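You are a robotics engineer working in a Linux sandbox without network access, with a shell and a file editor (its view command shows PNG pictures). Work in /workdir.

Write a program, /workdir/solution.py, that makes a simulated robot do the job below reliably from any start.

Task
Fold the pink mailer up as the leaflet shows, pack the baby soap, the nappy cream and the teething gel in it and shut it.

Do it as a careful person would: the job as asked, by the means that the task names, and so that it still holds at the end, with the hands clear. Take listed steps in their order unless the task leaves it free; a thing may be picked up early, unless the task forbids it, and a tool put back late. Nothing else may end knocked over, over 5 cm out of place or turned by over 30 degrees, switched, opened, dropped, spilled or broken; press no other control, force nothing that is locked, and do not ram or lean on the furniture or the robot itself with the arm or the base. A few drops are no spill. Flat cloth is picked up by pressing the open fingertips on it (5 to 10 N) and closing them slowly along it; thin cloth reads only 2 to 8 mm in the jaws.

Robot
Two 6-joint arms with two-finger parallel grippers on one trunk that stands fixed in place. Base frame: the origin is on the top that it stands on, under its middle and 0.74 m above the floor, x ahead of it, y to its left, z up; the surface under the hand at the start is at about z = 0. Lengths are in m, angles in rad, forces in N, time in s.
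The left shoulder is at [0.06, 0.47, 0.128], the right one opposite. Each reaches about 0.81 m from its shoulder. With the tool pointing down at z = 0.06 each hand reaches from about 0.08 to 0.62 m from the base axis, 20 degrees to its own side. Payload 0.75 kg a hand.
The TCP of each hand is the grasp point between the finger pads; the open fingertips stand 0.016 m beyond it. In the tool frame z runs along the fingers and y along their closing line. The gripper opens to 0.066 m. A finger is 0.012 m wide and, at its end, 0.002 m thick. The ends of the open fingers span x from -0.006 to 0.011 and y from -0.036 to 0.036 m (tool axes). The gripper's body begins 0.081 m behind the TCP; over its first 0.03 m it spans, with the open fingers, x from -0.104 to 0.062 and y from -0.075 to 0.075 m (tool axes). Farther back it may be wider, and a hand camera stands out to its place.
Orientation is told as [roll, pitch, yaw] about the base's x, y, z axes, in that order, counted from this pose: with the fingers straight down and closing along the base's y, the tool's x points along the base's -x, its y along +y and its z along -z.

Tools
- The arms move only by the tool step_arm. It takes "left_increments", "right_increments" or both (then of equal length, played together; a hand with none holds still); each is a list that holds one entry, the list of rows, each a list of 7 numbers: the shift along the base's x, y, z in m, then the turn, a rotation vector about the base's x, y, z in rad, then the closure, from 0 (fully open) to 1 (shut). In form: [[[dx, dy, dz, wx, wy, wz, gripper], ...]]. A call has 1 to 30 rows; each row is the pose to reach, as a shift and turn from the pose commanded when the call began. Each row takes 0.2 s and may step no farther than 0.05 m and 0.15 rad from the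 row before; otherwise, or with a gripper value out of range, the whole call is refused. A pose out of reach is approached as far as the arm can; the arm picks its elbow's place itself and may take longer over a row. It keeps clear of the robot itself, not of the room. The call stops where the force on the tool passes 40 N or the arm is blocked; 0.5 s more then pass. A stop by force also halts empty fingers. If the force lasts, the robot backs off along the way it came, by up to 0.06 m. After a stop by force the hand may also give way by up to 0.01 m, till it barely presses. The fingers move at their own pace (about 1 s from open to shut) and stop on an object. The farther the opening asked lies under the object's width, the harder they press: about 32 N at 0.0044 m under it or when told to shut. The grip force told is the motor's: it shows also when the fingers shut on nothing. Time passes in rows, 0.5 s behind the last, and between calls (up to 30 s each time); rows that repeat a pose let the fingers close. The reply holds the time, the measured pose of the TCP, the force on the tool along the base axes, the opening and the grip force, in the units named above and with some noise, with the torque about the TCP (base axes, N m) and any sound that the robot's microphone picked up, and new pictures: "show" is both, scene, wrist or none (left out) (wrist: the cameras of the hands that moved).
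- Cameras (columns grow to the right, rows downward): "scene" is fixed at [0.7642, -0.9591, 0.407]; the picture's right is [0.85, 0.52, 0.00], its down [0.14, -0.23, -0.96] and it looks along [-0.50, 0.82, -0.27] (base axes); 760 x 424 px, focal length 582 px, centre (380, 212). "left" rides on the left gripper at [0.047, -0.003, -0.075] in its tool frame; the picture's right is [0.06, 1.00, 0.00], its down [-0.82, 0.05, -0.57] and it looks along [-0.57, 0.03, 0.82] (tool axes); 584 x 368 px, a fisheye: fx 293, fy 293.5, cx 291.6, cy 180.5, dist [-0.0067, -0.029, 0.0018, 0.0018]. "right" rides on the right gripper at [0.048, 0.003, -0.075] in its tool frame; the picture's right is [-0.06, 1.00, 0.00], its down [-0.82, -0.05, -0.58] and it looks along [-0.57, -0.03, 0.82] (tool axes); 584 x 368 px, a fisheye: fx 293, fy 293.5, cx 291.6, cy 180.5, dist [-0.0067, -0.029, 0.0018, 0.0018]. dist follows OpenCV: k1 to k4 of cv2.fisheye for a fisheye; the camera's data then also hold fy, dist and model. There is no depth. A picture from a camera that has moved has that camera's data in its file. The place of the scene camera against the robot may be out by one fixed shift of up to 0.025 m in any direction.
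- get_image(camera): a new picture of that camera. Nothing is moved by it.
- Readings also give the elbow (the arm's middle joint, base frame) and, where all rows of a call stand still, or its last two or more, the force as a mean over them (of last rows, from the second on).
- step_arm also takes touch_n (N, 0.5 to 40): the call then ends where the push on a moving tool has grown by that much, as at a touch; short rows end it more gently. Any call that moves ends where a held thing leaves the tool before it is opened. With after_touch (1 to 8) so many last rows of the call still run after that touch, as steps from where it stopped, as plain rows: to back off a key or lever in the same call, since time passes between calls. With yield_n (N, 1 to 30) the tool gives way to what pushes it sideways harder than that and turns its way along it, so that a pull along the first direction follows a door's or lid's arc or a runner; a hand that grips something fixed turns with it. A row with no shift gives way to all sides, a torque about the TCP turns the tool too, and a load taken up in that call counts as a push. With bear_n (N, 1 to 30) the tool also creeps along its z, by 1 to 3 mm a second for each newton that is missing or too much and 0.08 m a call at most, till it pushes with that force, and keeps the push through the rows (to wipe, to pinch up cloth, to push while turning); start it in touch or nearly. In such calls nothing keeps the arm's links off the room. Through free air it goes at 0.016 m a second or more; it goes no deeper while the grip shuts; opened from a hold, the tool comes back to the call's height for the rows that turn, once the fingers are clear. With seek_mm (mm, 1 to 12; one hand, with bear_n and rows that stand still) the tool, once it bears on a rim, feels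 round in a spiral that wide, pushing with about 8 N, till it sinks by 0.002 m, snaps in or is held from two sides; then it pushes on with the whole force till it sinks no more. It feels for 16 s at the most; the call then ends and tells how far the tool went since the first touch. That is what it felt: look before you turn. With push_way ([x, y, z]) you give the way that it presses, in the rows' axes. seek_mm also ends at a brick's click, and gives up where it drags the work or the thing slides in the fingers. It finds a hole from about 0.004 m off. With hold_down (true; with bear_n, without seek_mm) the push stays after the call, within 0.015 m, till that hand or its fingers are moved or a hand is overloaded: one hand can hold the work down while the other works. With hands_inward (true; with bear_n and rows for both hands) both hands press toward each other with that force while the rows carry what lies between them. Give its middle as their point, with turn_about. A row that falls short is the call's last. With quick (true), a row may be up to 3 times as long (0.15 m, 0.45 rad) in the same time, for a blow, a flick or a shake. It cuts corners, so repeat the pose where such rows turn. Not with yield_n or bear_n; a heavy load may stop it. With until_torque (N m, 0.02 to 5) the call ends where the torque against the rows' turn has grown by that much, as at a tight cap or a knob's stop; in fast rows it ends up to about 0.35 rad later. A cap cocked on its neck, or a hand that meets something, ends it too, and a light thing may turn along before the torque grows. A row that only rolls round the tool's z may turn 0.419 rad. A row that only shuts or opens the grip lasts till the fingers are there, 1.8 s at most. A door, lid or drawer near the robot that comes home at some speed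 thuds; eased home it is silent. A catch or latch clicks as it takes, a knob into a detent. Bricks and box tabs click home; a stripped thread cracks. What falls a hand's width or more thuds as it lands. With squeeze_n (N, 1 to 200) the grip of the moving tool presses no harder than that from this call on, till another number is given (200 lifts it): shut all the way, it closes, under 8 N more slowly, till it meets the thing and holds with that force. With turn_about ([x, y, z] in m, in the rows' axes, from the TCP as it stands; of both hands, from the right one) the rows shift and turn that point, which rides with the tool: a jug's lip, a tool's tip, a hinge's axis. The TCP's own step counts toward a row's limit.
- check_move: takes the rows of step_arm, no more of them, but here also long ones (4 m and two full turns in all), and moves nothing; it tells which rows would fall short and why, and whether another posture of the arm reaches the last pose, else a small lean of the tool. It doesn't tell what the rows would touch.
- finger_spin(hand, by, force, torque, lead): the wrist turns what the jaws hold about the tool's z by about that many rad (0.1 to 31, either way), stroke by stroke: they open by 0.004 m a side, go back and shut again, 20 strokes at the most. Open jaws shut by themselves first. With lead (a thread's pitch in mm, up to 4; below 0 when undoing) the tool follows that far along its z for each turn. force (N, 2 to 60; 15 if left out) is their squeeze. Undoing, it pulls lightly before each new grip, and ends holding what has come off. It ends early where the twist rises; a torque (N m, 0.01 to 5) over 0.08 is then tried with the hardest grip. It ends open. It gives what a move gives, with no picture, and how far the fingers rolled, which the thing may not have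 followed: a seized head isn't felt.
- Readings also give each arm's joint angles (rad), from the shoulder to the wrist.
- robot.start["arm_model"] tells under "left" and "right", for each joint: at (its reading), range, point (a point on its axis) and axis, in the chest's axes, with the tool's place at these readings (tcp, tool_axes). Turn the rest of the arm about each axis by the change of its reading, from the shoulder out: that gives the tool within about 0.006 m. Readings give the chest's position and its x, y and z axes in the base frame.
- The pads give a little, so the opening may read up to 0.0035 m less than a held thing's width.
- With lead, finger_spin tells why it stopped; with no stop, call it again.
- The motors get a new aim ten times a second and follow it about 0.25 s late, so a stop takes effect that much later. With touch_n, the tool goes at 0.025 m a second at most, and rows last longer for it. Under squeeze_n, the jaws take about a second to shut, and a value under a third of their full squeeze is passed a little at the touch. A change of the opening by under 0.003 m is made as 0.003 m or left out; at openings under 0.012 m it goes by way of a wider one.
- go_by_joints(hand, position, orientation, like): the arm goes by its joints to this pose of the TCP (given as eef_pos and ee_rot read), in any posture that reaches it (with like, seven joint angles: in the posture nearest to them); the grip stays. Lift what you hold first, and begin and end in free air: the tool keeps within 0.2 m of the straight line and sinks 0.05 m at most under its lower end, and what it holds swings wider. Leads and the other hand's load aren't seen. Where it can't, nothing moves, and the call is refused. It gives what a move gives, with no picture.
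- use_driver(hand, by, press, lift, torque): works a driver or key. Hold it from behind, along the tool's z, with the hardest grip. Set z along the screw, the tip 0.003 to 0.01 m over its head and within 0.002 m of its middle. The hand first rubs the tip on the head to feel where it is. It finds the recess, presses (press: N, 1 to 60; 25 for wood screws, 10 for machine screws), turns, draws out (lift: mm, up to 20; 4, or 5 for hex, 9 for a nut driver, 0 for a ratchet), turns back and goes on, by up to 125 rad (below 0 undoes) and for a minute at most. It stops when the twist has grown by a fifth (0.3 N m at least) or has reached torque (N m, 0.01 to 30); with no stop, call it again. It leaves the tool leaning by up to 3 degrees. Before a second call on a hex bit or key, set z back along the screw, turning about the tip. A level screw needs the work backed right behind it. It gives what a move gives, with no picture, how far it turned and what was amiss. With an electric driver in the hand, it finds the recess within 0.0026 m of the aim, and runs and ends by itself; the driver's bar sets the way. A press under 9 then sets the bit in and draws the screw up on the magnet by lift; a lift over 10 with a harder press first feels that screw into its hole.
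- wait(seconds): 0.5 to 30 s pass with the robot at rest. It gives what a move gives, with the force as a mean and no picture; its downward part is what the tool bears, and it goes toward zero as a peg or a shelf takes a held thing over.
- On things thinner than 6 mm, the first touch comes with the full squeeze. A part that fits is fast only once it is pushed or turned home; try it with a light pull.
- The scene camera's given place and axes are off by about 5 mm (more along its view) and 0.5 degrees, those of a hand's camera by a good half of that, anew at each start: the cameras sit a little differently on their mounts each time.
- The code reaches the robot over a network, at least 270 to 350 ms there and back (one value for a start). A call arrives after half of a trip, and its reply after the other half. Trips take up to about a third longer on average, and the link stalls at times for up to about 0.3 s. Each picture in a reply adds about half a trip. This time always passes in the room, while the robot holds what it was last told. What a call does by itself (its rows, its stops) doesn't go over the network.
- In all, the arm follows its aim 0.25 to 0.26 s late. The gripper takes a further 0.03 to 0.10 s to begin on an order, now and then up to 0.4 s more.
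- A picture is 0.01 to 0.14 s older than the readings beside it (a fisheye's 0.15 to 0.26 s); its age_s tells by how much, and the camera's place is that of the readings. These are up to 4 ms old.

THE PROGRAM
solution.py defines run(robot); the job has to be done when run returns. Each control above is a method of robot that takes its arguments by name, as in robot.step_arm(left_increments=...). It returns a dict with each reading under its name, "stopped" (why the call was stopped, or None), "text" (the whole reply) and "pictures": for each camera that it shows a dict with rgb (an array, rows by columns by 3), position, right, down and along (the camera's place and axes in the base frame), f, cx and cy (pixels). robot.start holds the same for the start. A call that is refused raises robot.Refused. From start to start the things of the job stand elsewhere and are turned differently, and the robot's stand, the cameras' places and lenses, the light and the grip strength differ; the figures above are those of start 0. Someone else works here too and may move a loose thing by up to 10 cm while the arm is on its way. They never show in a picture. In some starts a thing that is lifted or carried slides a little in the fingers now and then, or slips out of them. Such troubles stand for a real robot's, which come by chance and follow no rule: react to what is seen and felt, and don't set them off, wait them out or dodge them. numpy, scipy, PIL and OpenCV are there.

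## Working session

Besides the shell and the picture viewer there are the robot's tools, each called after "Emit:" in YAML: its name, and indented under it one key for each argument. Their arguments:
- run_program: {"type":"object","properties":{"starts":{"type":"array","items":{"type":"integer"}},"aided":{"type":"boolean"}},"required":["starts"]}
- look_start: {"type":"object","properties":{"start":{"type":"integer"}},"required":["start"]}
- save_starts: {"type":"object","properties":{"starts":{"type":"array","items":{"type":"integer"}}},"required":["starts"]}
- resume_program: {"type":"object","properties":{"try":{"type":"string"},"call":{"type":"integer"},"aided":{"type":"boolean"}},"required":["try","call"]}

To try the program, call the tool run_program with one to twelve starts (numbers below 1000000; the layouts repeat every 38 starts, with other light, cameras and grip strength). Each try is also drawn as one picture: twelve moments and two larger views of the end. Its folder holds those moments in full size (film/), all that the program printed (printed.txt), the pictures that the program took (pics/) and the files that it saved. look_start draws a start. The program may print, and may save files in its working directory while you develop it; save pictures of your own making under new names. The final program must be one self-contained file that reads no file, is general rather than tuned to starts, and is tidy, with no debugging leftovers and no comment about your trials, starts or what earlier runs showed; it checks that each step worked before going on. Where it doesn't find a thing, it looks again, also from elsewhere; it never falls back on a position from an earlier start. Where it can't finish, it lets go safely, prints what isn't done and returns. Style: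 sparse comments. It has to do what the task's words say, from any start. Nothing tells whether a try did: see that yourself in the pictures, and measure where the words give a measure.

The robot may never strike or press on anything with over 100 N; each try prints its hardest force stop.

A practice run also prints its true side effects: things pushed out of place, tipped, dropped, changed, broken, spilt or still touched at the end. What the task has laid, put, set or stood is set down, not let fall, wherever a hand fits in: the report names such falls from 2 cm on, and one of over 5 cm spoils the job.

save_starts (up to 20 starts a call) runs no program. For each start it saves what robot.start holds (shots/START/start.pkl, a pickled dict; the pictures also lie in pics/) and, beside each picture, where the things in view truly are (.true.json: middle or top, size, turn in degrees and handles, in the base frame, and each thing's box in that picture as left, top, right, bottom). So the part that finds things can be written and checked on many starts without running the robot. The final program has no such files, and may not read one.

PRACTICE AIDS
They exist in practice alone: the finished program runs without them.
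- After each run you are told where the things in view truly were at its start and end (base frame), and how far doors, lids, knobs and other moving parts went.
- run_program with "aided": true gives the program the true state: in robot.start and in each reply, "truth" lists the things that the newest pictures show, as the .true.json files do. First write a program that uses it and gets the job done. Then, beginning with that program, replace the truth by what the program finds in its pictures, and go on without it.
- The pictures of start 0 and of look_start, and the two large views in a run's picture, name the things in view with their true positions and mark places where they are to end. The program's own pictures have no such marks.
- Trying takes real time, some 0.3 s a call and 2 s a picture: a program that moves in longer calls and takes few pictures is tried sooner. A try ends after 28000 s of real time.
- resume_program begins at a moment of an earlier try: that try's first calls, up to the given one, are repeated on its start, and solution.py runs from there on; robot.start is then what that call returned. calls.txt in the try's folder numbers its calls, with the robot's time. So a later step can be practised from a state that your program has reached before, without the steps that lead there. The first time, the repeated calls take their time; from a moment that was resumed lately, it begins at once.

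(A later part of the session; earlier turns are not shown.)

```bash
cd /workdir && cat src/c_cam.py src/d_box.py src/f_job.py
```

```text
from b_arm import *
#--
class View:
    """A picture with its camera."""

    def __init__(self, data, hand=None):
        self.rgb = data["rgb"]
        u, _, vt = np.linalg.svd(np.column_stack([data["right"], data["down"], data["along"]]))
        self.pose = Pose(data["position"], u @ vt)
        self.f = vec(data["f"], data.get("fy", data["f"]))
        self.c = vec(data["cx"], data["cy"])
        self.k = np.array(data["dist"]) if data.get("model") == "fisheye" else None
        self.hand = hand
        if hand:
            self.q, self.gap = hand.q_told, hand.gap
            self.in_tool = hand.told.inv() @ self.pose
            self.pose = self.placed(hand.offsets, hand.mount)

    def placed(self, offsets, mount):
        return self.hand.chain.tcp(self.q + offsets) @ Pose(self.in_tool.p + mount[:3], turn(mount[3:]) @ self.in_tool.rot)

    def bulge(self, t):
        t = t * t
        return 1 + t * (self.k[0] + t * (self.k[1] + t * (self.k[2] + t * self.k[3])))

    def lens(self, x):
        if self.k is None:
            return x[..., :2] / np.maximum(x[..., 2:], 1e-3) * self.f + self.c
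        r = np.hypot(x[..., 0], x[..., 1]) + 1e-12
        t = np.minimum(np.arctan2(r, x[..., 2]), 1.7)
        return x[..., :2] * (t * self.bulge(t) / r)[..., None] * self.f + self.c

    def project(self, points):
        return self.lens(self.pose.inv()(points))

    def rays(self, uv):
        m = (np.asarray(uv, float) - self.c) / self.f
        d = np.hypot(m[..., 0], m[..., 1]) + 1e-12
        t = np.arctan(d)
        if self.k is not None:
            for _ in range(8):
                t = d / self.bulge(t)
        return np.concatenate([m * (np.sin(t) / d)[..., None], np.cos(t)[..., None]], -1) @ self.pose.rot.T

    def at_height(self, uv, z):
        d = self.rays(uv)
        return self.pose.p + d * (z - self.pose.p[2]) / np.minimum(d[..., 2:], -1e-3)
from c_cam import *
#--
# The die line in mm. x runs from the lid to the front wall; "+" and "-" tell the sign of y.
def mirrored(half):
    return half + [(x, -y) for x, y in reversed(half) if y]


def die_line():
    """name: (parent, a point of the crease, the way from the crease into the panel, outline)"""
    notch = [(106, 0), (107, 4.5), (109.3, 8), (113, 10.4), (117, 11)]
    round_end = [(-263, 83), (-270, 81.6), (-276, 77.7), (-280, 72), (-281, 65)]
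    ear = [(59.3, 95), (116, 95), (114.4, 121), (99, 146.3), (63, 146.3), (59.5, 142.5)]
    wing = [(-120, 87), (-125.6, 104), (-134.5, 116.3), (-149.5, 128.8), (-166, 138.4), (-202.3, 138.4), (-220, 87)]
    parts = {
        "floor": (None, (0, 0), (1, 0), mirrored([(56.5, 98.3), (-56.5, 98.3)])),
        "front": ("floor", (56.5, 0), (1, 0), mirrored(notch + [(117, 95), (56.5, 95)])),
        "back": ("floor", (-56.5, 0), (-1, 0), mirrored([(-56.5, 95), (-117.6, 95), (-117.6, 87)])),
        "lid": ("back", (-117.6, 0), (-1, 0), mirrored([(-117.6, 87), (-220, 87), (-227.4, 87)])),
        "tuck": ("lid", (-227.4, 0), (-1, 0), mirrored([(-227.4, 83)] + round_end)),
    }
    for s, k in (("+", 1), ("-", -1)):
        for name, parent, crease, outline in (
                ("front ear", "front", (88, 95), ear),
                ("back ear", "back", (-88, 95), [(-x, y) for x, y in ear]),
                ("wing", "lid", (-184, 87), wing),
                ("outer", "floor", (0, 98.3), [(58, 98.3), (58, 159.3), (-58, 159.3), (-58, 98.3)]),
                ("top", "outer" + s, (0, 159.3), [(54, 159.3), (54, 166.1), (-54, 166.1), (-54, 159.3)]),
                ("inner", "top" + s, (0, 166.1), [(54, 166.1), (51, 224), (-51, 224), (-54, 166.1)])):
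            parts[name + s] = (parent, (crease[0], k * crease[1]), (0, k), [(x, k * y) for x, y in outline])
    return parts


class Panel:
    def __init__(self, parent, crease, way, outline):
        self.parent = parent
        self.crease = vec(*crease, 1.5) * MM
        self.way = vec(*way, 0)
        self.axis = cross(self.way, EZ)
        outline = np.array([(x, y, 1.5) for x, y in outline]) * MM
        self.outline = outline if cross(outline, np.roll(outline, -1, 0))[:, 2].sum() > 0 else outline[::-1]


PANELS = {name: Panel(*data) for name, data in die_line().items()}
SIGN = {1: "+", -1: "-"}


class Mailer:
    """Where the mailer lies and how far each crease is bent, in degrees."""

    def __init__(self, pose, bend=None):
        self.pose = pose
        self.bend = {**dict.fromkeys(PANELS, 0.0), **(bend or {})}

    def bent(self, bend):
        return Mailer(self.pose, {**self.bend, **bend})

    def frame(self, name):
        panel = PANELS[name]
        if panel.parent is None:
            return self.pose
        return self.frame(panel.parent) @ about(panel.crease, panel.axis * self.bend[name] * DEG)

    def spot(self, name, angle, out, along=0.0, inside=0.0):
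        """A point of a panel bent so far, the way out from its crease and the normal of its inner face."""
        panel, frame = PANELS[name], self.bent({name: angle}).frame(name)
        point = panel.crease + (panel.way * out + np.abs(panel.axis) * along + EZ * inside) * MM
        return frame(point), frame.rot @ panel.way, frame.rot[:, 2]

    def at(self, x, y, z):
        return self.pose(vec(x, y, z) * MM)

    def way(self, x, y, z):
        return self.pose.rot @ vec(x, y, z)

    def tool(self, fingers, camera):
        return self.pose.rot @ tool(fingers, camera)

    def slanted(self, side, forward, down, roll):
        """A tool that points in from one side; with no roll its camera is below it, with 90 toward the back."""
        forward, down = forward * DEG, down * DEG
        fingers = vec(np.sin(forward), -side * np.cos(forward), -np.tan(down))
        return self.tool(fingers, -EZ) @ turn(-EZ * roll * side * DEG)
from d_box import *
#--
def touching(point, normal, rot, gap=0.0):
    """The hand's pose with the foremost corner of a fingertip, seen along the normal, at the point's level."""
    across, along = rot[:, 0] @ normal, rot[:, 1] @ normal
    return Pose(point - rot[:, 1] * np.sign(along) * gap / 2 - normal * (5.5 * abs(across) + 2 * abs(along)) * MM, rot)


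def steps(a, b, step=10):
    return np.linspace(a, b, int(np.ceil(abs(b - a) / step)) + 1)[1:]


class Job:
    def __init__(self, robot):
        self.arms = Arms(robot)
        self.left, self.right = self.arms.hands
        self.box = None

    def note(self, tag, *hands):
        pass

    def press(self, *spots, force=10):
        """Sets hands down on the card; each spot is (hand, pose, grip)."""
        arms = self.arms
        for hand, pose, grip in spots:
            arms.travel(hand, pose.ahead(-0.09), grip)
            self.land(hand, pose)
            for share in (0.4, 1, 1):
                arms.relax(hand, -share * force * EZ)
            self.note("press", hand)

    def withdraw(self, *hands, by=0.09):
        self.arms.move(*[(h, h.now + 5 * MM * EZ) for h in hands], rows=3)
        self.arms.move(*[(h, h.aim.ahead(-by)) for h in hands])

    def slide(self, goal, reach=110, x=0):
        arms, box = self.arms, self.box
        local = {h: vec(x, reach * h.side, 3) * MM for h in arms.hands}
        rot = {h: tool((0.1, -0.4 * h.side, -1), (0, h.side, 0)) for h in arms.hands}
        self.press(*[(h, touching(box.pose(local[h]), -EZ, rot[h]), 1) for h in arms.hands], force=6)
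        self.note("slide0", *arms.hands)
        n = int(max(np.linalg.norm(goal(p) - box.pose(p)) for p in local.values()) / 0.01) + 2
        for t in np.arange(1, n + 1) / n:
            goals = []
            for h in arms.hands:
                pose = touching(box.pose.toward(goal, t)(local[h]), -EZ, rot[h])
                goals.append((h, pose, None, 3.5 * unit(pose.p - h.aim.p + 1e-9) - 6 * EZ))
            arms.move(*goals)
        arms.play()
        self.note("slide1", *arms.hands)
        self.withdraw(*arms.hands)
        box.pose = goal

    def land(self, hand, pose):
        """Lowers the hand on what lies at the pose's height, and leaves it just touching."""
        arms = self.arms
        arms.move((hand, pose + 7 * MM * EZ))
        arms.settle(hand)
        arms.go((hand, pose + 4 * MM * EZ))
        for z in np.arange(3.2, -8, -0.8) * MM:
            before = hand.now.p[2]
            arms.go((hand, pose + z * EZ))
            if hand.now.p[2] > before - 0.3 * MM and hand.force[2] > 4:
                arms.relax(hand)
                return
        raise Trouble("the table was not felt")

    def pry(self, hand, name, length, along, upto, lean=35, force=11, camera=(-1, 0, 0)):
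        """Lifts a flat panel by its edge, with one finger pushing against that edge."""
        arms, box = self.arms, self.box
        edge, out, _ = box.spot(name, 0, length, along)
        rot = tool(-out * np.sin(lean * DEG) - EZ * np.cos(lean * DEG), box.way(*camera))
        other = rot[:, 1] * np.sign(rot[2, 1]) * GAP / 2
        start = Pose(edge * (1, 1, 0) + (3 * out + 1.5 * EZ) * MM + other * 0.6, rot)
        arms.travel(hand, start + 0.04 * EZ, 0.4)
        self.land(hand, start)
        for push, down in ((6, 3), (9, 3), (force, 2)):
            for _ in range(8):
                before = hand.now.p
                arms.relax(hand, -push * out - down * EZ)
                print(push, ((hand.now.p - other * 0.6 - edge * (1, 1, 0)) @ box.pose.rot / MM).round(1), (hand.force @ box.pose.rot).round())
                if (before - hand.now.p) @ out < 0.2 * MM:
                    break
        self.note("pry", hand)
        felt, hinge, reach = hand.now, box.spot(name, 0, 0, along)[0], length
        for a in (0.7, 1.5, 3, 5, *steps(5, upto, 4)):
            point, out, _ = box.spot(name, a, reach, along)
            arms.move((hand, felt + (point - edge), None, -force * out))
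            if force:
                arms.play()
                reach = min(length, (hand.now.p - felt.p + edge - hinge) @ out / MM)
                force *= reach > length - 9
        arms.move((hand, None, None, hand.push), rows=8)
        self.note("pry%d" % a, hand)
        arms.go((hand, hand.aim + out * 0.03), rows=3)

    def sweep(self, hand, name, angles, out, along, rot, speed=0.05):
        for a in angles:
            self.box.bend[name] = a
            point, _, normal = self.box.spot(name, a, out(a) if callable(out) else out, along, -1.5)
            self.arms.move((hand, touching(point, normal, rot(a) if callable(rot) else rot)), speed=speed)

    def across(self, name, out, along, slant, camera):
        """The pose with the jaws on both sides of a panel and the fingers in its plane."""
        box = self.box
        point, way, normal = box.spot(name, box.bend[name], out, along)
        crease = box.frame(name).rot @ np.abs(PANELS[name].axis)
        fingers = -way * np.cos(slant * DEG) + crease * np.sin(slant * DEG)
        side = cross(normal, fingers)
        return Pose(point, tool(fingers, side * np.sign(side @ box.way(*camera))))

    def pinch(self, hand, name, out, along, slant, camera, back=0.04, grip=0.5):
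        arms, box = self.arms, self.box
        pose = self.across(name, out, along, slant, camera)
        arms.travel(hand, pose.ahead(-back), grip)
        arms.move((hand, pose), speed=0.08)
        arms.settle(hand)
        arms.go((hand, None, 1), rows=5)
        self.note("pinch", hand)
        return box.frame(name).inv() @ pose

    def carry(self, hand, name, hold, bend):
        start = dict(self.box.bend)
        n = int(max(abs(bend[k] - start[k]) for k in bend) / 6) + 1
        for t in np.arange(1, n + 1) / n:
            self.box = self.box.bent({k: start[k] + t * (bend[k] - start[k]) for k in bend})
            self.arms.move((hand, self.box.frame(name) @ hold))

    def crease(self, hand, name, along, rot, start, gap=0.0, top=153):
        """Bends a raised wall far over, so that it springs back to upright."""
        arms, box = self.arms, self.box

        def behind(angle, force):
            point, _, normal = box.spot(name, angle, 52, along, -1.5)
            jaws = rot(angle)[:, 1]
            pose = Pose(point + jaws * np.sign(jaws @ normal) * gap / 2, rot(angle)) if gap else touching(point, normal, rot(angle))
            return hand, pose, 1 - gap / GAP, force * normal
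        for a in steps(start, 135):
            box.bend[name] = max(a, box.bend[name])
            arms.move(behind(a, 3 * (a > 85)), speed=0.08)
        self.note("135", hand)
        _, far, _, normal = behind(top, 1)
        for force in [6, 9, 14, 19] + [24] * 14:
            arms.relax(hand, force * normal)
            if (hand.now.p - far.p) @ normal > 0:
                break
        self.note("top", hand)
        arms.relax(hand, hand.push * 0.4)
        for a in steps(150, 70):
            box.bend[name] = max(a, 90)
            arms.move(behind(a, 0), speed=0.06)

    def front_wall(self):
        arms, hand, box = self.arms, self.right, self.box
        arms.travel(hand, Pose(box.at(125, -170, 90), box.tool((-0.5, 0.86, -0.3), (-1, -1, 0))))
        box.bend["front"] = 15
        hold = self.pinch(hand, "front", 48, -60, 60, (0, -1, 0), grip=0, back=0.05)
        self.carry(hand, "front", hold, {"front": 90})
        arms.move((hand, hand.aim + box.way(-0.02, 0, 0), 0.3), rows=6)
        self.crease(hand, "front", -55, lambda a: box.tool((-0.4, 0, -1), (0, -1, 0)), 70, 0.045)
        arms.move((hand, hand.aim + 0.06 * EZ))

    def back_wall(self):
        arms, hand = self.arms, self.right
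        self.box.bend["wing-"] = 55
        hold = self.pinch(hand, "wing-", 34, -3, 5, (-1, 0, 0), back=0.035, grip=0.15)
        self.carry(hand, "wing-", hold, {"back": 25})
        self.carry(hand, "wing-", hold, {"back": 90, "wing-": 0})
        self.carry(hand, "wing-", hold, {"back": 135, "wing-": -30})
        arms.move((hand, None), rows=10)
        self.note("top", hand)
        self.carry(hand, "wing-", hold, {"back": 76, "wing-": 0})
        arms.move((hand, None, 0.1), rows=5)
        arms.move((hand, hand.aim.ahead(-0.06)))

    def back_crease(self):
        arms, hand, box = self.arms, self.right, self.box

        def rot(a):
            lean = np.interp(a, [65, 90, 135], [68, 56, 18]) * DEG
            return box.tool((np.sin(lean), 0, -np.cos(lean)), (0, -1, 0))
        beside = box.tool((0.3, 0.3, -1), (-1, -0.3, 0))
        arms.move((hand, Pose(box.at(-110, -215, 110), beside), 1))
        arms.move((hand, Pose(box.at(-160, -160, 80), beside)))
        arms.move((hand, Pose(box.at(-140, -50, 55), rot(0))))
        self.crease(hand, "back", -40, rot, 50)
        arms.move((hand, Pose(box.at(-120, -60, 55), rot(100))))
        arms.move((hand, Pose(box.at(-160, -160, 80), beside)))
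        arms.move((hand, Pose(box.at(-110, -215, 110), beside)))

    def ears(self, side, top=134):
        arms, hand, box = self.arms, self.arms.hand(side), self.box
        for name in ("back ear" + SIGN[side], "front ear" + SIGN[side]):
            end = np.sign(PANELS[name].crease[0])

            def rot(a):
                t = np.clip((a - 20) / 80, 0, 1)
                return box.slanted(side, *(vec(-10, 44 - 4 * t, 20) if end > 0 else vec(12, 38, 25) + t * vec(-42, 4, 65)))
            start = Pose(box.spot(name, min(box.bend[name], 0) - 28, 50, -8 * end)[0], rot(0))
            arms.travel(hand, start.ahead(-0.07), 1)
            arms.move((hand, start))
            self.sweep(hand, name, steps(box.bend[name] - 15, top, 15), 42, -10 * end, rot, speed=0.08)
            arms.move((hand, None), rows=10)
            self.note(name, hand)
            self.sweep(hand, name, steps(top, 60, 20), 42, -10 * end, rot, speed=0.06)
            box.bend[name] = 74
            arms.move((hand, hand.aim.ahead(-0.09)))

    def side_wall(self, side, x=3):
        arms, hand, box = self.arms, self.arms.hand(side), self.box

        def to(y, z, lean, gap, **how):
            s, c = np.sin(lean * DEG), np.cos(lean * DEG)
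            pose = Pose(box.at(x, side * (y - c * gap / 2), z + s * gap / 2), box.tool((-0.17, -side * s, -c), (-1, 0, 0)))
            arms.move((hand, pose, 1 - gap * MM / GAP), **how)

        def arc(radius, angle):
            return 98.3 + radius * np.cos(angle * DEG), 1.5 + radius * np.sin(angle * DEG)
        to(225, 60, 50, 64)
        to(215, 30, 50, 64)
        to(180, 9, 50, 64)
        for a in steps(0, 97, 8):
            to(*arc(74, a), np.interp(a, [40, 97], [50, 58]), 64)
        self.note("lifted", hand)
        to(*arc(75, 96), 58, 25, rows=10)
        to(140, 70, 58, 25)
        to(205, 50, 58, 25)
        to(200, 40, 58, 50, rows=3)
        self.note("back", hand)
        for a in steps(38, 88):
            to(*arc(50, a), 58, 50)
        self.note("up", hand)
        self.snap()
        for y, z, lean, gap in ((100, 52, 45, 49), (100, 52, 32, 48), (100, 51, 20, 46), (100, 48, 5, 44),
                                (100, 37, 0, 35), (100, 27, 0, 23)):
            to(y, z, lean, gap, rows=3)
            self.note("roll", hand)
            if hand.now.p[2] - hand.aim.p[2] > 0.008 and hand.force[2] > 10:
                raise Trouble("jam")
        self.snap()
        arms.go((hand, Pose(box.at(x, side * 95, 22), hand.aim.rot), 1), rows=5)
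        self.note("squeeze", hand)
        self.snap()
        arms.go((hand, None, 0.6), rows=3)
        self.note("open", hand)
        arms.go((hand, hand.aim + 0.07 * EZ))
```

```bash
cd /workdir && cat solution.py dev/harness.py dev/show.sh dev/geo.py dev/dry.py dev/fake.py
```

```text
import sys; sys.path[:0]=['/workdir/src','/workdir/dev']
from harness import *
@guarded
def run(robot):
    J=load('/workdir/runs/034_start19/ck_ears.pkl',robot);A=J.arms;spy=A.robot;L,R=A.hands
    truth(J)
    self=J;hand=R;name='top-';length=65
    for lean,force,along in ((35,10,5),(35,6,5),(35,10,-10),(20,10,5),(50,10,5),(58,8,5),(35,10,5)):
        arms, box = self.arms, self.box
        edge, out, _ = box.spot(name, 0, length, along)
        rot = tool(-out * np.sin(lean * DEG) - EZ * np.cos(lean * DEG), box.way(-1,0,0))
        other = rot[:, 1] * np.sign(rot[2, 1]) * GAP / 2
        start = Pose(edge * (1, 1, 0) + (4 * out + 1.5 * EZ) * MM + other, rot)
        arms.travel(hand, start + 0.04 * EZ, 0)
        truth(J,'right')
        def line(tag):
            b=spy.bends();m=Mailer(spy.box(),b);B=m.pose.inv()
            log(tag,fm(B(hand.now.p-other)*1000,1),fm(B.rot@hand.force),'edge z %.1f'%(m.spot('inner-',m.bend['inner-'],58)[0][2]*1000),fm([m.bend[k+'-'] for k in('outer','top','inner')],1))
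        self.land(hand, start);line('== %d %d %d'%(lean,force,along))
        for push, down in ((5, 3), (5, 3),(6, 3), (force, 2)):
            arms.relax(hand, -push * out - down * EZ)
        line('in')
        felt, hinge, reach = hand.now, box.spot(name, 0, 0, along)[0], length
        for a in (0.7, 1.5, 3, 5, 9):
            point, out, _ = box.spot(name, a, reach, along)
            arms.go((hand, felt + (point - edge), None, -force * out))
            reach = min(length, (hand.now.p - felt.p + edge - hinge) @ out / MM)
            line(a)
            if reach<length-5: break
        arms.go((hand, hand.now + out * 0.03), rows=3)
import sys,pickle,os,time,json
sys.path[:0]=['/workdir/src','/workdir/dev']
from d_box import *
from PIL import Image
np.set_printoptions(precision=1,suppress=True,linewidth=200)
LOG=None
def log(*a):
    global LOG
    if LOG is None: LOG=open('log.txt','a')
    print(*a,file=LOG,flush=True)
SHORT={'front wall':'F','back wall':'B','lid':'lid','tuck flap':'tuck','left front ear':'fe-','right front ear':'fe+','left back ear':'be-','right back ear':'be+','left outer wall':'o-','right outer wall':'o+','left wall top':'t-','right wall top':'t+','left inner wall':'i-','right inner wall':'i+','left lid wing':'w-','right lid wing':'w+'}
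NAMES={'F':'front','B':'back','lid':'lid','tuck':'tuck','fe':'front ear','be':'back ear','o':'outer','t':'top','i':'inner','w':'wing'}
def long(k): return NAMES[k] if k in NAMES else NAMES[k[:-1]]+k[-1]
def middle(k):
    x,y={'front':(87,0),'back':(-87,0),'lid':(-172.5,0),'tuck':(-254,0),'front ear':(87.5,120),'back ear':(-87.5,120),'outer':(0,129),'top':(0,162.7),'inner':(0,196),'wing':(-173,110)}[k.rstrip('+-')]
    return vec(x,-y if k[-1]=='-' else y,1.5)*MM
class Spy:
    def __init__(s,robot,n=0):
        s.r=robot;s.start=robot.start;s.Refused=robot.Refused;s.n=n;s.T={};s.note(robot.start);s.k=0;s.hist=[];s.bend={}
    def note(s,o):
        s.last=o
        if 'left_torque' in o: s.arm=o
        s.fresh={t['name']:t for t in o.get('truth',[])}
        s.T.update(s.fresh)
    def __getattr__(s,name):
        if name.startswith('__'): raise AttributeError(name)
        f=getattr(s.r,name)
        def g(**k):
            o=f(**k);s.n+=1;s.note(o)
            for l in o['text'].split('\n'):
                if not l.startswith(('clock','left_','right_','chest','left joints','right joints','truth','taken')) and l.strip(): log('   [%d] %s'%(s.n,l[:300]))
            return o
        return g
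    def box(s):
        m=s.T['pink mailer'];i=s.T['pink mailer inside'];yaw=(m['yaw']-90)*DEG
        d=np.array(m['centre'][:2])-i['top'][:2]
        if d@[np.cos(yaw),np.sin(yaw)]<0: yaw=wrap(yaw+np.pi)
        P=[(np.zeros(2),m['centre'][:2])]
        for n,l in (('left outer wall',(0,-.0983)),('right outer wall',(0,.0983)),('front wall',(.0565,0)),('back wall',(-.0565,0))):
            if 'pink mailer '+n in s.fresh and type(s.r).__name__!='Fake': P.append((np.array(l),s.fresh['pink mailer '+n]['pivot'][:2]))
        o=least_squares(lambda x:np.r_[np.ravel([on_table(*x)(np.r_[l,0])[:2]-p for l,p in P]),(x[2]-yaw)*0.057],[*m['centre'][:2],yaw])
        return on_table(*o.x)
    def bends(s):
        """listed angles, and unlisted ones from their children's places"""
        B=s.box();seen={long(SHORT[n[12:]]):t for n,t in s.fresh.items() if 'now' in t}
        bend={k:t['now'] for k,t in seen.items()};old=getattr(s,'bend',{})
        free=set()
        for k in seen:
            while PANELS[k].parent!='floor':
                k=PANELS[k].parent
                if k not in seen: free.add(k)
        free=sorted(free)
        if free:
            def r(x):
                m=Mailer(B,{**bend,**dict(zip(free,x))})
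                return np.r_[np.ravel([m.frame(k)(middle(k))-t['centre'] for k,t in seen.items()])*1000,(x-x0)*0.003]
            x0=np.array([old.get(k,45.) for k in free]);bend.update(zip(free,least_squares(r,x0).x))
        s.bend={**old,**bend}
        return bend
    def state(s):
        m=s.T['pink mailer'];back={long(v):v for v in SHORT.values()}
        return 'box%s y%.1f%s '%(fm(np.array(m['centre'])*1000),rotvec(s.box().rot)[2]/DEG,' t%s'%m['tilt'] if m['tilt'] else '')+' '.join('%s=%.0f'%(back[n],v) for n,v in sorted(s.bends().items()) if abs(v)>2.5)
    def snap(s,tag,*cams):
        for c in cams or ('scene',):
            o=s.get_image(camera=c)
            Image.fromarray(o['pictures'][c]['rgb']).save('s%02d_%s_%s.png'%(s.k,tag,c));s.k+=1
def fm(v,d=0): return '('+','.join('%.*f'%(d,round(x,d)+0) for x in v)+')'
def rep(arms,tag,*hands):
    B=arms.robot.box().inv()
    with open('hist.pkl','ab') as f:
        for h in hands: pickle.dump((tag,h.name,h.sent,h.q_told,h.force,arms.robot.arm[h.name+'_torque']),f)
    log('[%d]'%arms.robot.n,tag,*['%s@%s e%s F%s g%.1f |'%(h.name[0],fm(B(h.now.p)*1000),fm(B.rot@(h.now.p-h.aim.p)*1000,1),fm(B.rot@h.force),h.gap*1000) for h in hands],arms.robot.state())
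def save(obj,arms,tag):
    r=arms.robot;arms.robot=None
    pickle.dump((obj,r.n,r.T),open('ck_%s.pkl'%tag,'wb'));arms.robot=r
    log('CHECKPOINT',tag,'call',r.n)
def load(path,robot):
    obj,n,T=pickle.load(open(path,'rb'))
    spy=Spy(robot,n);T.update(spy.T);spy.T=T
    (obj if isinstance(obj,Arms) else obj.arms).robot=spy
    global CUR;CUR=obj
    return obj
def quickcal(arms):
    import flat,cam
    spy=arms.robot;box=spy.box();pose=[*box.p[:2],rotvec(box.rot)[2]]
    for h in arms.hands:
        arms.call('go_by_joints',hand=h.name,position=[0.28,0.3*h.side,0.25],orientation=[0,0,0]);h.rebase();h.sent=Pose([0.28,0.3*h.side,0.25],DOWN)
    D={h:[] for h in arms.hands}
    for x,y,z,f,j in ((0.2,0.13,0.2,(-0.45,-0.3,-1),(0,1,0)),(0.2,0.12,0.1,(0,-0.3,-1),(1,0,0)),(0.26,0.13,0.12,(-0.4,-0.1,-1),(1,0.6,0)),(0.16,0.13,0.14,(0.2,-0.1,-1),(1,-0.3,0))):
        arms.move(*[(h,Pose((x,box.p[1]+y*h.side,z),tool(vec(*f)*(1,h.side,1),cross(vec(*j)*(h.side,1,1),vec(*f)*(1,h.side,1))))) for h in arms.hands])
        arms.go(*[(h,None) for h in arms.hands],rows=2)
        for h in arms.hands:
            d=arms.call('get_image',camera=h.name)['pictures'][h.name]
            c=cam.Cam(d);n,e,H,_=flat.fit(c,pose)
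            D[h].append((View(d,h),c.p,c.R,np.linalg.cholesky(np.linalg.inv(np.linalg.inv(H)*4+np.diag([1e-7]*3+[1e-6]*3))).T));log(h.name,n,round(e,2))
    def res(x):
        r=[];M=about(box.p,EZ*x[26])+vec(x[24],x[25],0)
        for i,h in enumerate(arms.hands):
            y=x[12*i:12*i+12]
            for v,p,R,W in D[h]:
                P=M@v.placed(y[:6],y[6:]);r.append(W@np.r_[P.p-p,rotvec(P.rot@R.T)])
            r.append(y/([0.03,0.015,0.015,0.06,0.04,0.06]+[0.002]*3+[0.004]*3))
        return np.concatenate(r+[x[24:]/[0.0003,0.0003,0.005]])
    o=least_squares(res,np.zeros(27))
    for i,h in enumerate(arms.hands):
        h.offsets,h.mount=o.x[12*i:12*i+6],o.x[12*i+6:12*i+12];h.q=h.q+h.offsets;h.aim=h.chain.tcp(h.q)@TIP
        log(h.name,h.offsets*1000,h.mount*1000,o.cost)
from f_job import *
Job.note=lambda s,tag,*h: (s.arms.play(),rep(s.arms,tag,*h))
def truth(J,*cams,guess=None):
    J.arms.play();spy=J.arms.robot
    if type(spy.r).__name__=='Fake' and getattr(J,'box',None):
        J.box=J.box.bent(guess or {});return
    spy.snap('t',*cams)
    spy.bends();J.box=Mailer(spy.box(),{**(J.box.bend if getattr(J,'box',None) else {}),**spy.bend});rep(J.arms,'truth')
Job.snap=lambda s,*c:(s.arms.play(),s.arms.robot.snap('j',*c))
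def guarded(f):
    def run(robot):
        try: f(robot)
        except Trouble as e:
            log('TROUBLE',e)
            if type(robot).__name__=='Fake': raise
            CUR.arms.rows=[];truth(CUR)
    return run
def need(ok):
    if not ok: raise Trouble('need')
#!/bin/bash
# show.sh cols scale lastN
cd /workdir; D=$(ls -d runs/* | tail -1); sed -E "${FILT:-s,xxxx,,}" $D/log.txt; tail -1 $D/calls.txt; echo $D; date +%H:%M
ls $D/s[0-9]*.png >/dev/null 2>&1 && python3 dev/mont.py /tmp/a.png ${1:-3} ${2:-0.7} $(ls $D/s[0-9]*.png | tail -${3:-6} | sed "s/\$/${4}/")
"""Rough gripper shape for clearance checks."""
import sys; sys.path[:0]=['/workdir/src','/workdir/dev']
from d_box import *
def blk(x,y,z,st=8):
    g=np.stack(np.meshgrid(*[np.linspace(a,b,max(2,int((b-a)/st)+1)) for a,b in (x,y,z)],indexing='ij'),-1).reshape(-1,3)
    return g[((g==g.min(0))|(g==g.max(0))).any(1)]
BODY={'rail':blk((-26,15),(-75,75),(-113,-85)),'fish':blk((37,58),(-12,12),(-108,-88)),'bulk':blk((-118,-60),(-22,22),(-150,-110)),'motor':blk((-30,30),(-35,35),(-216,-113),12)}
def shape(gap,skip=0):
    P=[]
    for d in np.arange(skip,86,3.):
        t=np.interp(d,[0,20,40,65,85],[2,9,17,26,28]);a=np.interp(d,[0,60,85],[-5.5,-31,-26]);b=np.interp(d,[0,60,85],[5.5,24,15])
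        for s in (1,-1): P+=[(a,s*(gap/2+1),-d),(b,s*(gap/2+1),-d),(a,s*(gap/2+t*.6),-d),(b,s*(gap/2+t*.6),-d),((a+b)/2,s*(gap/2+t),-d)]
    return {'finger':np.array(P),**BODY}
from functools import lru_cache
SDF={}
for n,pan in PANELS.items():
    im=np.ones((800,800),np.uint8);cv2.fillPoly(im,[np.round(pan.outline[:,1::-1]*1000+400).astype(np.int32)],0)
    SDF[n]=cv2.distanceTransform(im,cv2.DIST_L2,5)
@lru_cache(None)
def stack(gap,skip):
    S=shape(gap,skip);return list(S),np.vstack(list(S.values()))*MM,np.cumsum([0]+[len(v) for v in S.values()])[:-1]
def clear(pose,gap,box=None,skip=0,ignore=(),frames=None):
    K,P,I=stack(round(gap),skip);W=pose(P)
    D={'table':np.where(W[:,0]<0.375,W[:,2]*1000,99),'pole':np.hypot(W[:,0],W[:,1])*1000-50}
    if box:
        for n in PANELS:
            if n in ignore: continue
            Q=(frames[n] if frames else box.frame(n).inv())(W)*1000;i=np.clip(Q[:,:2]+400.5,0,799).astype(int)
            D[n]=np.hypot(SDF[n][i[:,0],i[:,1]],np.maximum(0,abs(Q[:,2]-1.5)-3))
    return {(k,n):v for n,d in D.items() for k,v in zip(K,np.minimum.reduceat(d,I))}
def worst(c,lim=12): return ' '.join('%s/%s=%.0f'%(*k,v) for k,v in sorted(c.items(),key=lambda x:x[1])[:4] if v<lim)
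import sys,re,os,inspect; sys.path[:0]=['/workdir/src','/workdir/dev','/workdir']
from fake import *
import harness
ck=re.search(r"'(/workdir/runs/[^']*pkl)'",open('/workdir/solution.py').read()).group(1)
obj,n,T=pickle.load(open(ck,'rb'))
os.makedirs('/tmp/dry',exist_ok=True);os.chdir('/tmp/dry');harness.LOG=open('log.txt','w')
import solution,geo
_c=Hand.command
from scipy.spatial import cKDTree
def command(h,*g,**k):
    r=_c(h,*g,**k);J=harness.CUR
    W=[x.aim(geo.stack(round(66*(1-x.grip)),0)[1][::2]) for x in J.arms.hands]
    d=cKDTree(W[0]).query(W[1],distance_upper_bound=0.03)[0].min()*1000
    if d<20: log('FAKE hands %.0f'%d)
    C=geo.clear(h.aim,66*(1-h.grip),J.box,skip=27)
    for k,v in C.items():
        if v<(5 if k[0]!='finger' else 1) and not(k[0]=='finger' and k[1] in PANELS and abs(h.aim.rot[:,1]@J.box.frame(k[1]).rot[:,2])>0.98): log('FAKE',h.name[0],'%s/%s=%.0f'%(*k,v))
    return r
Hand.command=command
try: solution.run(Fake(obj if isinstance(obj,Arms) else obj.arms,T))
finally:
    L=open('log.txt').read().split('\n')
    out={};pend=[]
    for a in L:
        if 'FAKE' in a: pend.append(a)
        elif pend:
            print(a[:18],'<-',*[p[5:]+';' for p in {re.sub(r'[-0-9.]','',p):p for p in sorted(pend)[::-1]}.values()])
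            pend=[]
    print('resume',ck.split('/')[3],n,'last:',L[-2][:60] if len(L)>1 else '')
"""Kinematic stand-in for the robot: checks reach and row limits offline."""
import sys; sys.path[:0]=['/workdir/src','/workdir/dev']
from harness import *
import harness
class Fake:
    class Refused(Exception): pass
    def __init__(s,arms,T):
        s.sent={h.name:h.sent for h in arms.hands};s.q={h.name:h.q_told for h in arms.hands};s.ch={h.name:h.chain for h in arms.hands}
        s.g={h.name:h.grip for h in arms.hands};s.T=T;s.t=0;s.start=s.reply()
    def reply(s):
        o={'stopped':None,'text':'','clock':s.t,'truth':list(s.T.values())}
        for n,q in s.q.items():
            P=s.ch[n].tcp(q);o.update({n+'_eef_pos':P.p,n+'_ee_rot':to_rpy(P.rot),n+'_joint angles':np.insert(q,2,0),n+'_contact_force':[0,0,0],n+'_torque':[0,0,0],n+'_finger_gap':GAP*(1-s.g[n])})
        return o
    def step_arm(s,**k):
        for n in s.q:
            if n+'_increments' in k:
                a=s.sent[n];worst=0;m5=9
                for r in k[n+'_increments'][0]:
                    P=Pose(a.p+r[:3],turn(r[3:6])@a.rot);q,e=s.ch[n].solve(P,s.q[n]);worst=max(worst,abs(q-s.q[n]).max());s.q[n]=q;s.g[n]=r[6];m5=min(m5,abs(q[4]))
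                    if e>0.002: log('FAKE short',n,P.p*1000,fm(q,2))
                if worst>0.35 or m5<0.2: log('FAKE fast/singular',n,round(worst,2),round(m5,2),fm(q,2))
                s.sent[n]=P
        return s.reply()
    def wait(s,**k): return s.reply()
    def get_image(s,camera): return {'text':'','truth':list(s.T.values()),'pictures':{camera:{'rgb':np.zeros((4,4,3),np.uint8)}}}

def land(self,hand,pose,force=3): self.arms.go((hand,pose))
Job.land=land

def relax(self,hand,push=(0,0,0)): self.go((hand,None,None,push))
Arms.relax=relax
```

```bash
cd /workdir && cat src/a_math.py src/b_arm.py
```

```text
import cv2
import numpy as np
from scipy.ndimage import map_coordinates
from scipy.optimize import least_squares
from scipy.spatial.transform import Rotation

MM = 0.001
DEG = np.pi / 180
EX, EY, EZ = np.eye(3)
DOWN = np.diag([-1.0, 1.0, -1.0])


class Trouble(Exception):
    """A step that could not be done."""


def vec(*v):
    return np.array(v, float)


def unit(v):
    v = np.asarray(v, float)
    return v / np.linalg.norm(v)


def cross(a, b):
    a, b = np.asarray(a), np.asarray(b)
    return a[..., [1, 2, 0]] * b[..., [2, 0, 1]] - a[..., [2, 0, 1]] * b[..., [1, 2, 0]]


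def turn(w):
    t = np.sqrt(w[0] ** 2 + w[1] ** 2 + w[2] ** 2)
    if t < 1e-12:
        return np.eye(3)
    x, y, z = w[0] / t, w[1] / t, w[2] / t
    k = np.array([[0, -z, y], [z, 0, -x], [-y, x, 0]])
    return np.eye(3) + np.sin(t) * k + (1 - np.cos(t)) * k @ k


def rotvec(rot):
    v = vec(rot[2, 1] - rot[1, 2], rot[0, 2] - rot[2, 0], rot[1, 0] - rot[0, 1]) / 2
    s, c = np.sqrt(v @ v), (np.trace(rot) - 1) / 2
    if c < -0.9:
        return Rotation.from_matrix(rot).as_rotvec()
    return v if s < 1e-9 else v * np.arctan2(s, c) / s


def from_rpy(rpy):
    return Rotation.from_euler("xyz", rpy).as_matrix() @ DOWN


def to_rpy(rot):
    return Rotation.from_matrix(rot @ DOWN).as_euler("xyz")


def wrap(a):
    return (a + np.pi) % (2 * np.pi) - np.pi


class Pose:
    def __init__(self, p=(0, 0, 0), rot=None):
        self.p = np.array(p, float)
        self.rot = np.eye(3) if rot is None else rot

    def __matmul__(self, other):
        return Pose(self.p + self.rot @ other.p, self.rot @ other.rot)

    def __call__(self, points):
        return np.asarray(points) @ self.rot.T + self.p

    def __add__(self, shift):
        return Pose(self.p + shift, self.rot)

    def inv(self):
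        return Pose(-self.rot.T @ self.p, self.rot.T)

    def toward(self, other, t):
        return Pose(self.p + t * (other.p - self.p), turn(t * rotvec(other.rot @ self.rot.T)) @ self.rot)

    def ahead(self, d):
        return self + self.rot[:, 2] * d


def about(point, w):
    rot = turn(w)
    return Pose(point - rot @ point, rot)


def on_table(x, y, yaw):
    return Pose((x, y, 0), turn(EZ * yaw))
from a_math import *
#--
JOINTS = [0, 1, 3, 4, 5, 6]
TIP = Pose((0.003, 0, 0.016))
GAP = 0.066
STIFFNESS = vec(80, 260, 230, 55, 110, 20)


class Chain:
    """Kinematics of one arm, from the model that the robot tells."""

    def __init__(self, start, name):
        model = start["arm_model"][name]
        chest = np.round(start["chest position"], 3)
        self.at = np.array(model["at"])[JOINTS]
        self.low, self.high = np.array(model["range"])[JOINTS].T
        self.points = np.array(model["point"])[JOINTS] + chest
        self.axes = np.array([unit(model["axis"][j]) for j in JOINTS])
        self.tool = Pose(model["tcp"] + chest, Rotation.from_matrix(np.transpose(model["tool_axes"])).as_matrix())

    def links(self, q):
        frame, points, axes = Pose(), [], []
        for point, axis, angle in zip(self.points, self.axes, q - self.at):
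            points.append(frame(point))
            axes.append(frame.rot @ axis)
            frame = frame @ about(point, axis * angle)
        return frame @ self.tool, np.array(points), np.array(axes)

    def tcp(self, q):
        return self.links(q)[0]

    def solve(self, goal, q):
        for _ in range(40):
            tcp, points, axes = self.links(q)
            err = np.r_[goal.p - tcp.p, 0.2 * rotvec(goal.rot @ tcp.rot.T)]
            if err @ err < 1e-10:
                break
            jac = np.hstack([cross(axes, tcp.p - points), 0.2 * axes])
            step = np.linalg.solve(jac @ jac.T + 1e-5 * np.eye(6), jac @ err)
            q = np.clip(q + step * min(1, 0.4 / np.abs(step).max()), self.low + 0.02, self.high - 0.02)
        return q, np.sqrt(err @ err)

    def posture(self, goal):
        """The joints for a pose, elbow up and wrist bent down."""
        wrist = goal.ahead(-0.2).p - self.points[1]
        q = vec(np.arctan2(wrist[1], wrist[0]) * self.axes[0, 2], 0, 1.6, 0, 1.3, 0)
        for _ in range(2):
            tcp = self.tcp(q)
            swing = cross(tcp.rot[:, 2], goal.rot[:, 2])
            swing *= np.arctan2(np.linalg.norm(swing), tcp.rot[:, 2] @ goal.rot[:, 2]) / (np.linalg.norm(swing) + 1e-12)
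            q = self.solve(Pose(goal.p, turn(swing) @ tcp.rot), q * vec(1, 1, 1, 1, 1, 0))[0]
        tcp, _, axes = self.links(q)
        q[5] = wrap(q[5] + rotvec(goal.rot @ tcp.rot.T) @ axes[5])
        if abs(q[3]) > (2.1 if q[4] > 0 else np.pi - 2.1):
            q[3:] = wrap(q[3] + np.pi), -q[4], wrap(q[5] + np.pi)
        return self.solve(goal, q)

    def reach(self, point, q):
        """The joints that bring the fingertips to a point with the wrist as it is."""
        for _ in range(20):
            tcp, points, axes = self.links(q)
            tip = (tcp @ TIP).p
            if np.linalg.norm(point - tip) < 1e-5:
                break
            jac = cross(axes, tip - points)[:3]
            step = np.linalg.solve(jac @ jac.T + 1e-4 * np.eye(3), jac @ (point - tip))
            q = np.clip(q + np.r_[np.clip(step, -0.3, 0.3), 0, 0, 0], self.low + 0.05, self.high - 0.05)
        return q

    def loads(self, q, push):
        tcp, points, axes = self.links(q)
        weight = np.zeros(6)
        for n, mass, centre in ((2, 0.8, 0.3 * points[1] + 0.7 * points[2]),
                                (3, 0.75, 0.15 * points[2] + 0.85 * points[3]),
                                (5, 0.75, tcp.ahead(-0.125).p)):
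            weight[:n] += (cross(centre - points[:n], -9.81 * mass * EZ) * axes[:n]).sum(1)
        return weight, cross(axes, (tcp @ TIP).p - points) @ push


class Hand:
    """One arm. Its poses are the true ones of the point between the fingertips."""

    def __init__(self, start, name):
        self.name = name
        self.side = 1 if name == "left" else -1
        self.chain = Chain(start, name)
        self.offsets = np.zeros(6)
        self.mount = np.zeros(6)
        self.read(start)
        self.grip = 0.0
        self.push = np.zeros(3)
        self.rebase()

    def read(self, reply):
        self.told = Pose(reply[self.name + "_eef_pos"], from_rpy(reply[self.name + "_ee_rot"]))
        self.q_told = self.chain.solve(self.told, np.array(reply[self.name + "_joint angles"])[JOINTS])[0]
        self.force = np.array(reply[self.name + "_contact_force"])
        self.gap = reply[self.name + "_finger_gap"]

    def rebase(self):
        self.sent = self.told
        self.q = self.q_told + self.offsets
        self.aim = self.now
        self.slide = np.zeros(6)
        self.trim = np.zeros(6)

    @property
    def now(self):
        return self.chain.tcp(self.q_told + self.offsets) @ TIP

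    def command(self, aim, push, near=None):
        """The pose to ask for so that the sagging, sticking joints end at the aim."""
        q, miss = self.chain.solve(aim @ TIP.inv(), self.q if near is None else near)
        if miss > 0.01:
            raise Trouble(f"the {self.name} hand cannot reach {aim.p.round(3).tolist()}, joints {q.round(2).tolist()}")
        self.slide = np.clip(self.slide + (q - self.q) / 0.002, -1, 1)
        self.q, self.aim, self.push = q, aim, push
        weight, effort = self.chain.loads(q, push)
        sag = vec(0, 2.7, 2.6, 15, 14, 0) * weight
        stick = vec(1.5, 6, 8, 3.5, 3.5, 3.5) + vec(0, 1, 0, 0, 0, 0) * np.abs(weight)
        return self.chain.tcp(q - self.offsets + self.trim + (stick * self.slide - sag) / 1000 + effort / STIFFNESS)


class Arms:
    """Collects rows for both hands and plays them."""

    def __init__(self, robot):
        self.robot = robot
        self.left, self.right = self.hands = [Hand(robot.start, n) for n in ("left", "right")]
        self.rows = []
        self.heard = ""

    def hand(self, side):
        return self.left if side > 0 else self.right

    def call(self, tool, **args):
        reply = getattr(self.robot, tool)(**args)
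        if "left_eef_pos" in reply:
            for hand in self.hands:
                hand.read(reply)
        return reply

    def move(self, *goals, speed=0.12, spin=0.55, rows=1):
        """Each goal is (hand, pose or None[, grip or None[, push]])."""
        plan = {}
        for hand, pose, grip, push in ((tuple(g) + (None, None))[:4] for g in goals):
            pose = hand.aim if pose is None else pose
            plan[hand] = (hand.aim, pose, hand.push, np.zeros(3) if push is None else np.asarray(push, float),
                          hand.grip, hand.grip if grip is None else grip)
            angle = np.linalg.norm(rotvec(pose.rot @ hand.aim.rot.T))
            rows = max(rows, np.linalg.norm(pose.p - hand.aim.p) / speed / 0.2, angle / spin / 0.2)
        rows = int(np.ceil(rows - 1e-6))
        for t in np.arange(1, rows + 1) / rows:
            row = {}
            for hand, (a, b, push_a, push_b, grip_a, grip_b) in plan.items():
                hand.grip = grip_a + t * (grip_b - grip_a)
                row[hand] = (hand.command(a.toward(b, t), push_a + t * (push_b - push_a)), hand.grip)
            self.rows.append(row)

    def travel(self, hand, pose, grip=None, speed=0.16):
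        """Like move, but the wrist goes by its joints into the posture that suits the pose."""
        start, q0, grip0 = hand.aim.p, hand.q, hand.grip
        q1 = hand.chain.posture(pose @ TIP.inv())[0]
        n = int(max(np.linalg.norm(pose.p - start) / speed / 0.2, np.abs(q1 - q0)[3:].sum() / 0.14)) + 1
        for t in np.arange(1, n + 1) / n:
            q = hand.chain.reach(start + t * (pose.p - start), np.r_[hand.q[:3], (q0 + t * (q1 - q0))[3:]])
            hand.grip = grip0 if grip is None else grip0 + t * (grip - grip0)
            self.rows.append({hand: (hand.command(pose if t == 1 else hand.chain.tcp(q) @ TIP, np.zeros(3), q), hand.grip)})

    def play(self, **args):
        rows, self.rows = self.rows, []
        used = [h for h in self.hands if any(h in row for row in rows)]
        last = {h: (h.sent, next(row[h][1] for row in rows if h in row)) for h in used}
        full = []
        for row in rows:
            row = {**last, **row}
            n = max(int(max(np.linalg.norm(row[h][0].p - last[h][0].p) / 0.048,
                            np.linalg.norm(rotvec(row[h][0].rot @ last[h][0].rot.T)) / 0.13)) + 1 for h in used)
            full += [{h: (last[h][0].toward(row[h][0], k / n), row[h][1]) for h in used} for k in range(1, n + 1)]
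            last = row
        reply = None
        while full:
            n = 1
            while n < min(30, len(full)) and all(
                    np.linalg.norm(rotvec(full[n][h][0].rot @ h.sent.rot.T)) < 1.6 for h in used):
                n += 1
            part, full = full[:n], full[n:]
            steps = {h.name + "_increments": [[np.r_[row[h][0].p - h.sent.p, rotvec(row[h][0].rot @ h.sent.rot.T),
                                                     np.clip(row[h][1], 0, 1)].tolist() for row in part]] for h in used}
            reply = self.call("step_arm", **steps, **args)
            for h in used:
                h.sent = part[-1][h][0]
            if reply["stopped"]:
                for h in used:
                    h.rebase()
                raise Trouble("a move was stopped: " + str(reply["stopped"]))
        return reply

    def go(self, *goals, **how):
        self.move(*goals, **how)
        return self.play()

    def relax(self, hand, push=(0, 0, 0)):
        """The hand stays where it has got to, and pushes with just this force."""
        hand.q, hand.aim = hand.q_told + hand.offsets, hand.now
        hand.slide, hand.trim = np.zeros(6), np.zeros(6)
        self.go((hand, None, None, push))

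    def settle(self, *hands, within=0.0008, tries=3):
        """In free air, trims the commands till the hands stand at their aims."""
        self.play()
        for _ in range(tries):
            off = [h for h in hands if np.linalg.norm(h.now.p - h.aim.p) > within]
            if not off:
                break
            for h in off:
                err = h.q - h.q_told - h.offsets
                big = np.abs(err) > vec(1, 1, 1.2, 3, 2.5, 6) / 1000
                same = np.sign(err) * h.slide > 0.5
                h.slide = np.where(big & ~same, 0.7 * np.sign(err), h.slide)
                h.trim = np.clip(h.trim + 0.8 * err * big, -0.02, 0.02)
            self.go(*[(h, None, None, h.push) for h in off], rows=2)


def tool(fingers, camera):
    """The rotation with the fingers along one direction and the hand's camera toward another."""
    z = unit(fingers)
    y = unit(cross(z, camera))
    return np.column_stack([cross(y, z), y, z])
```

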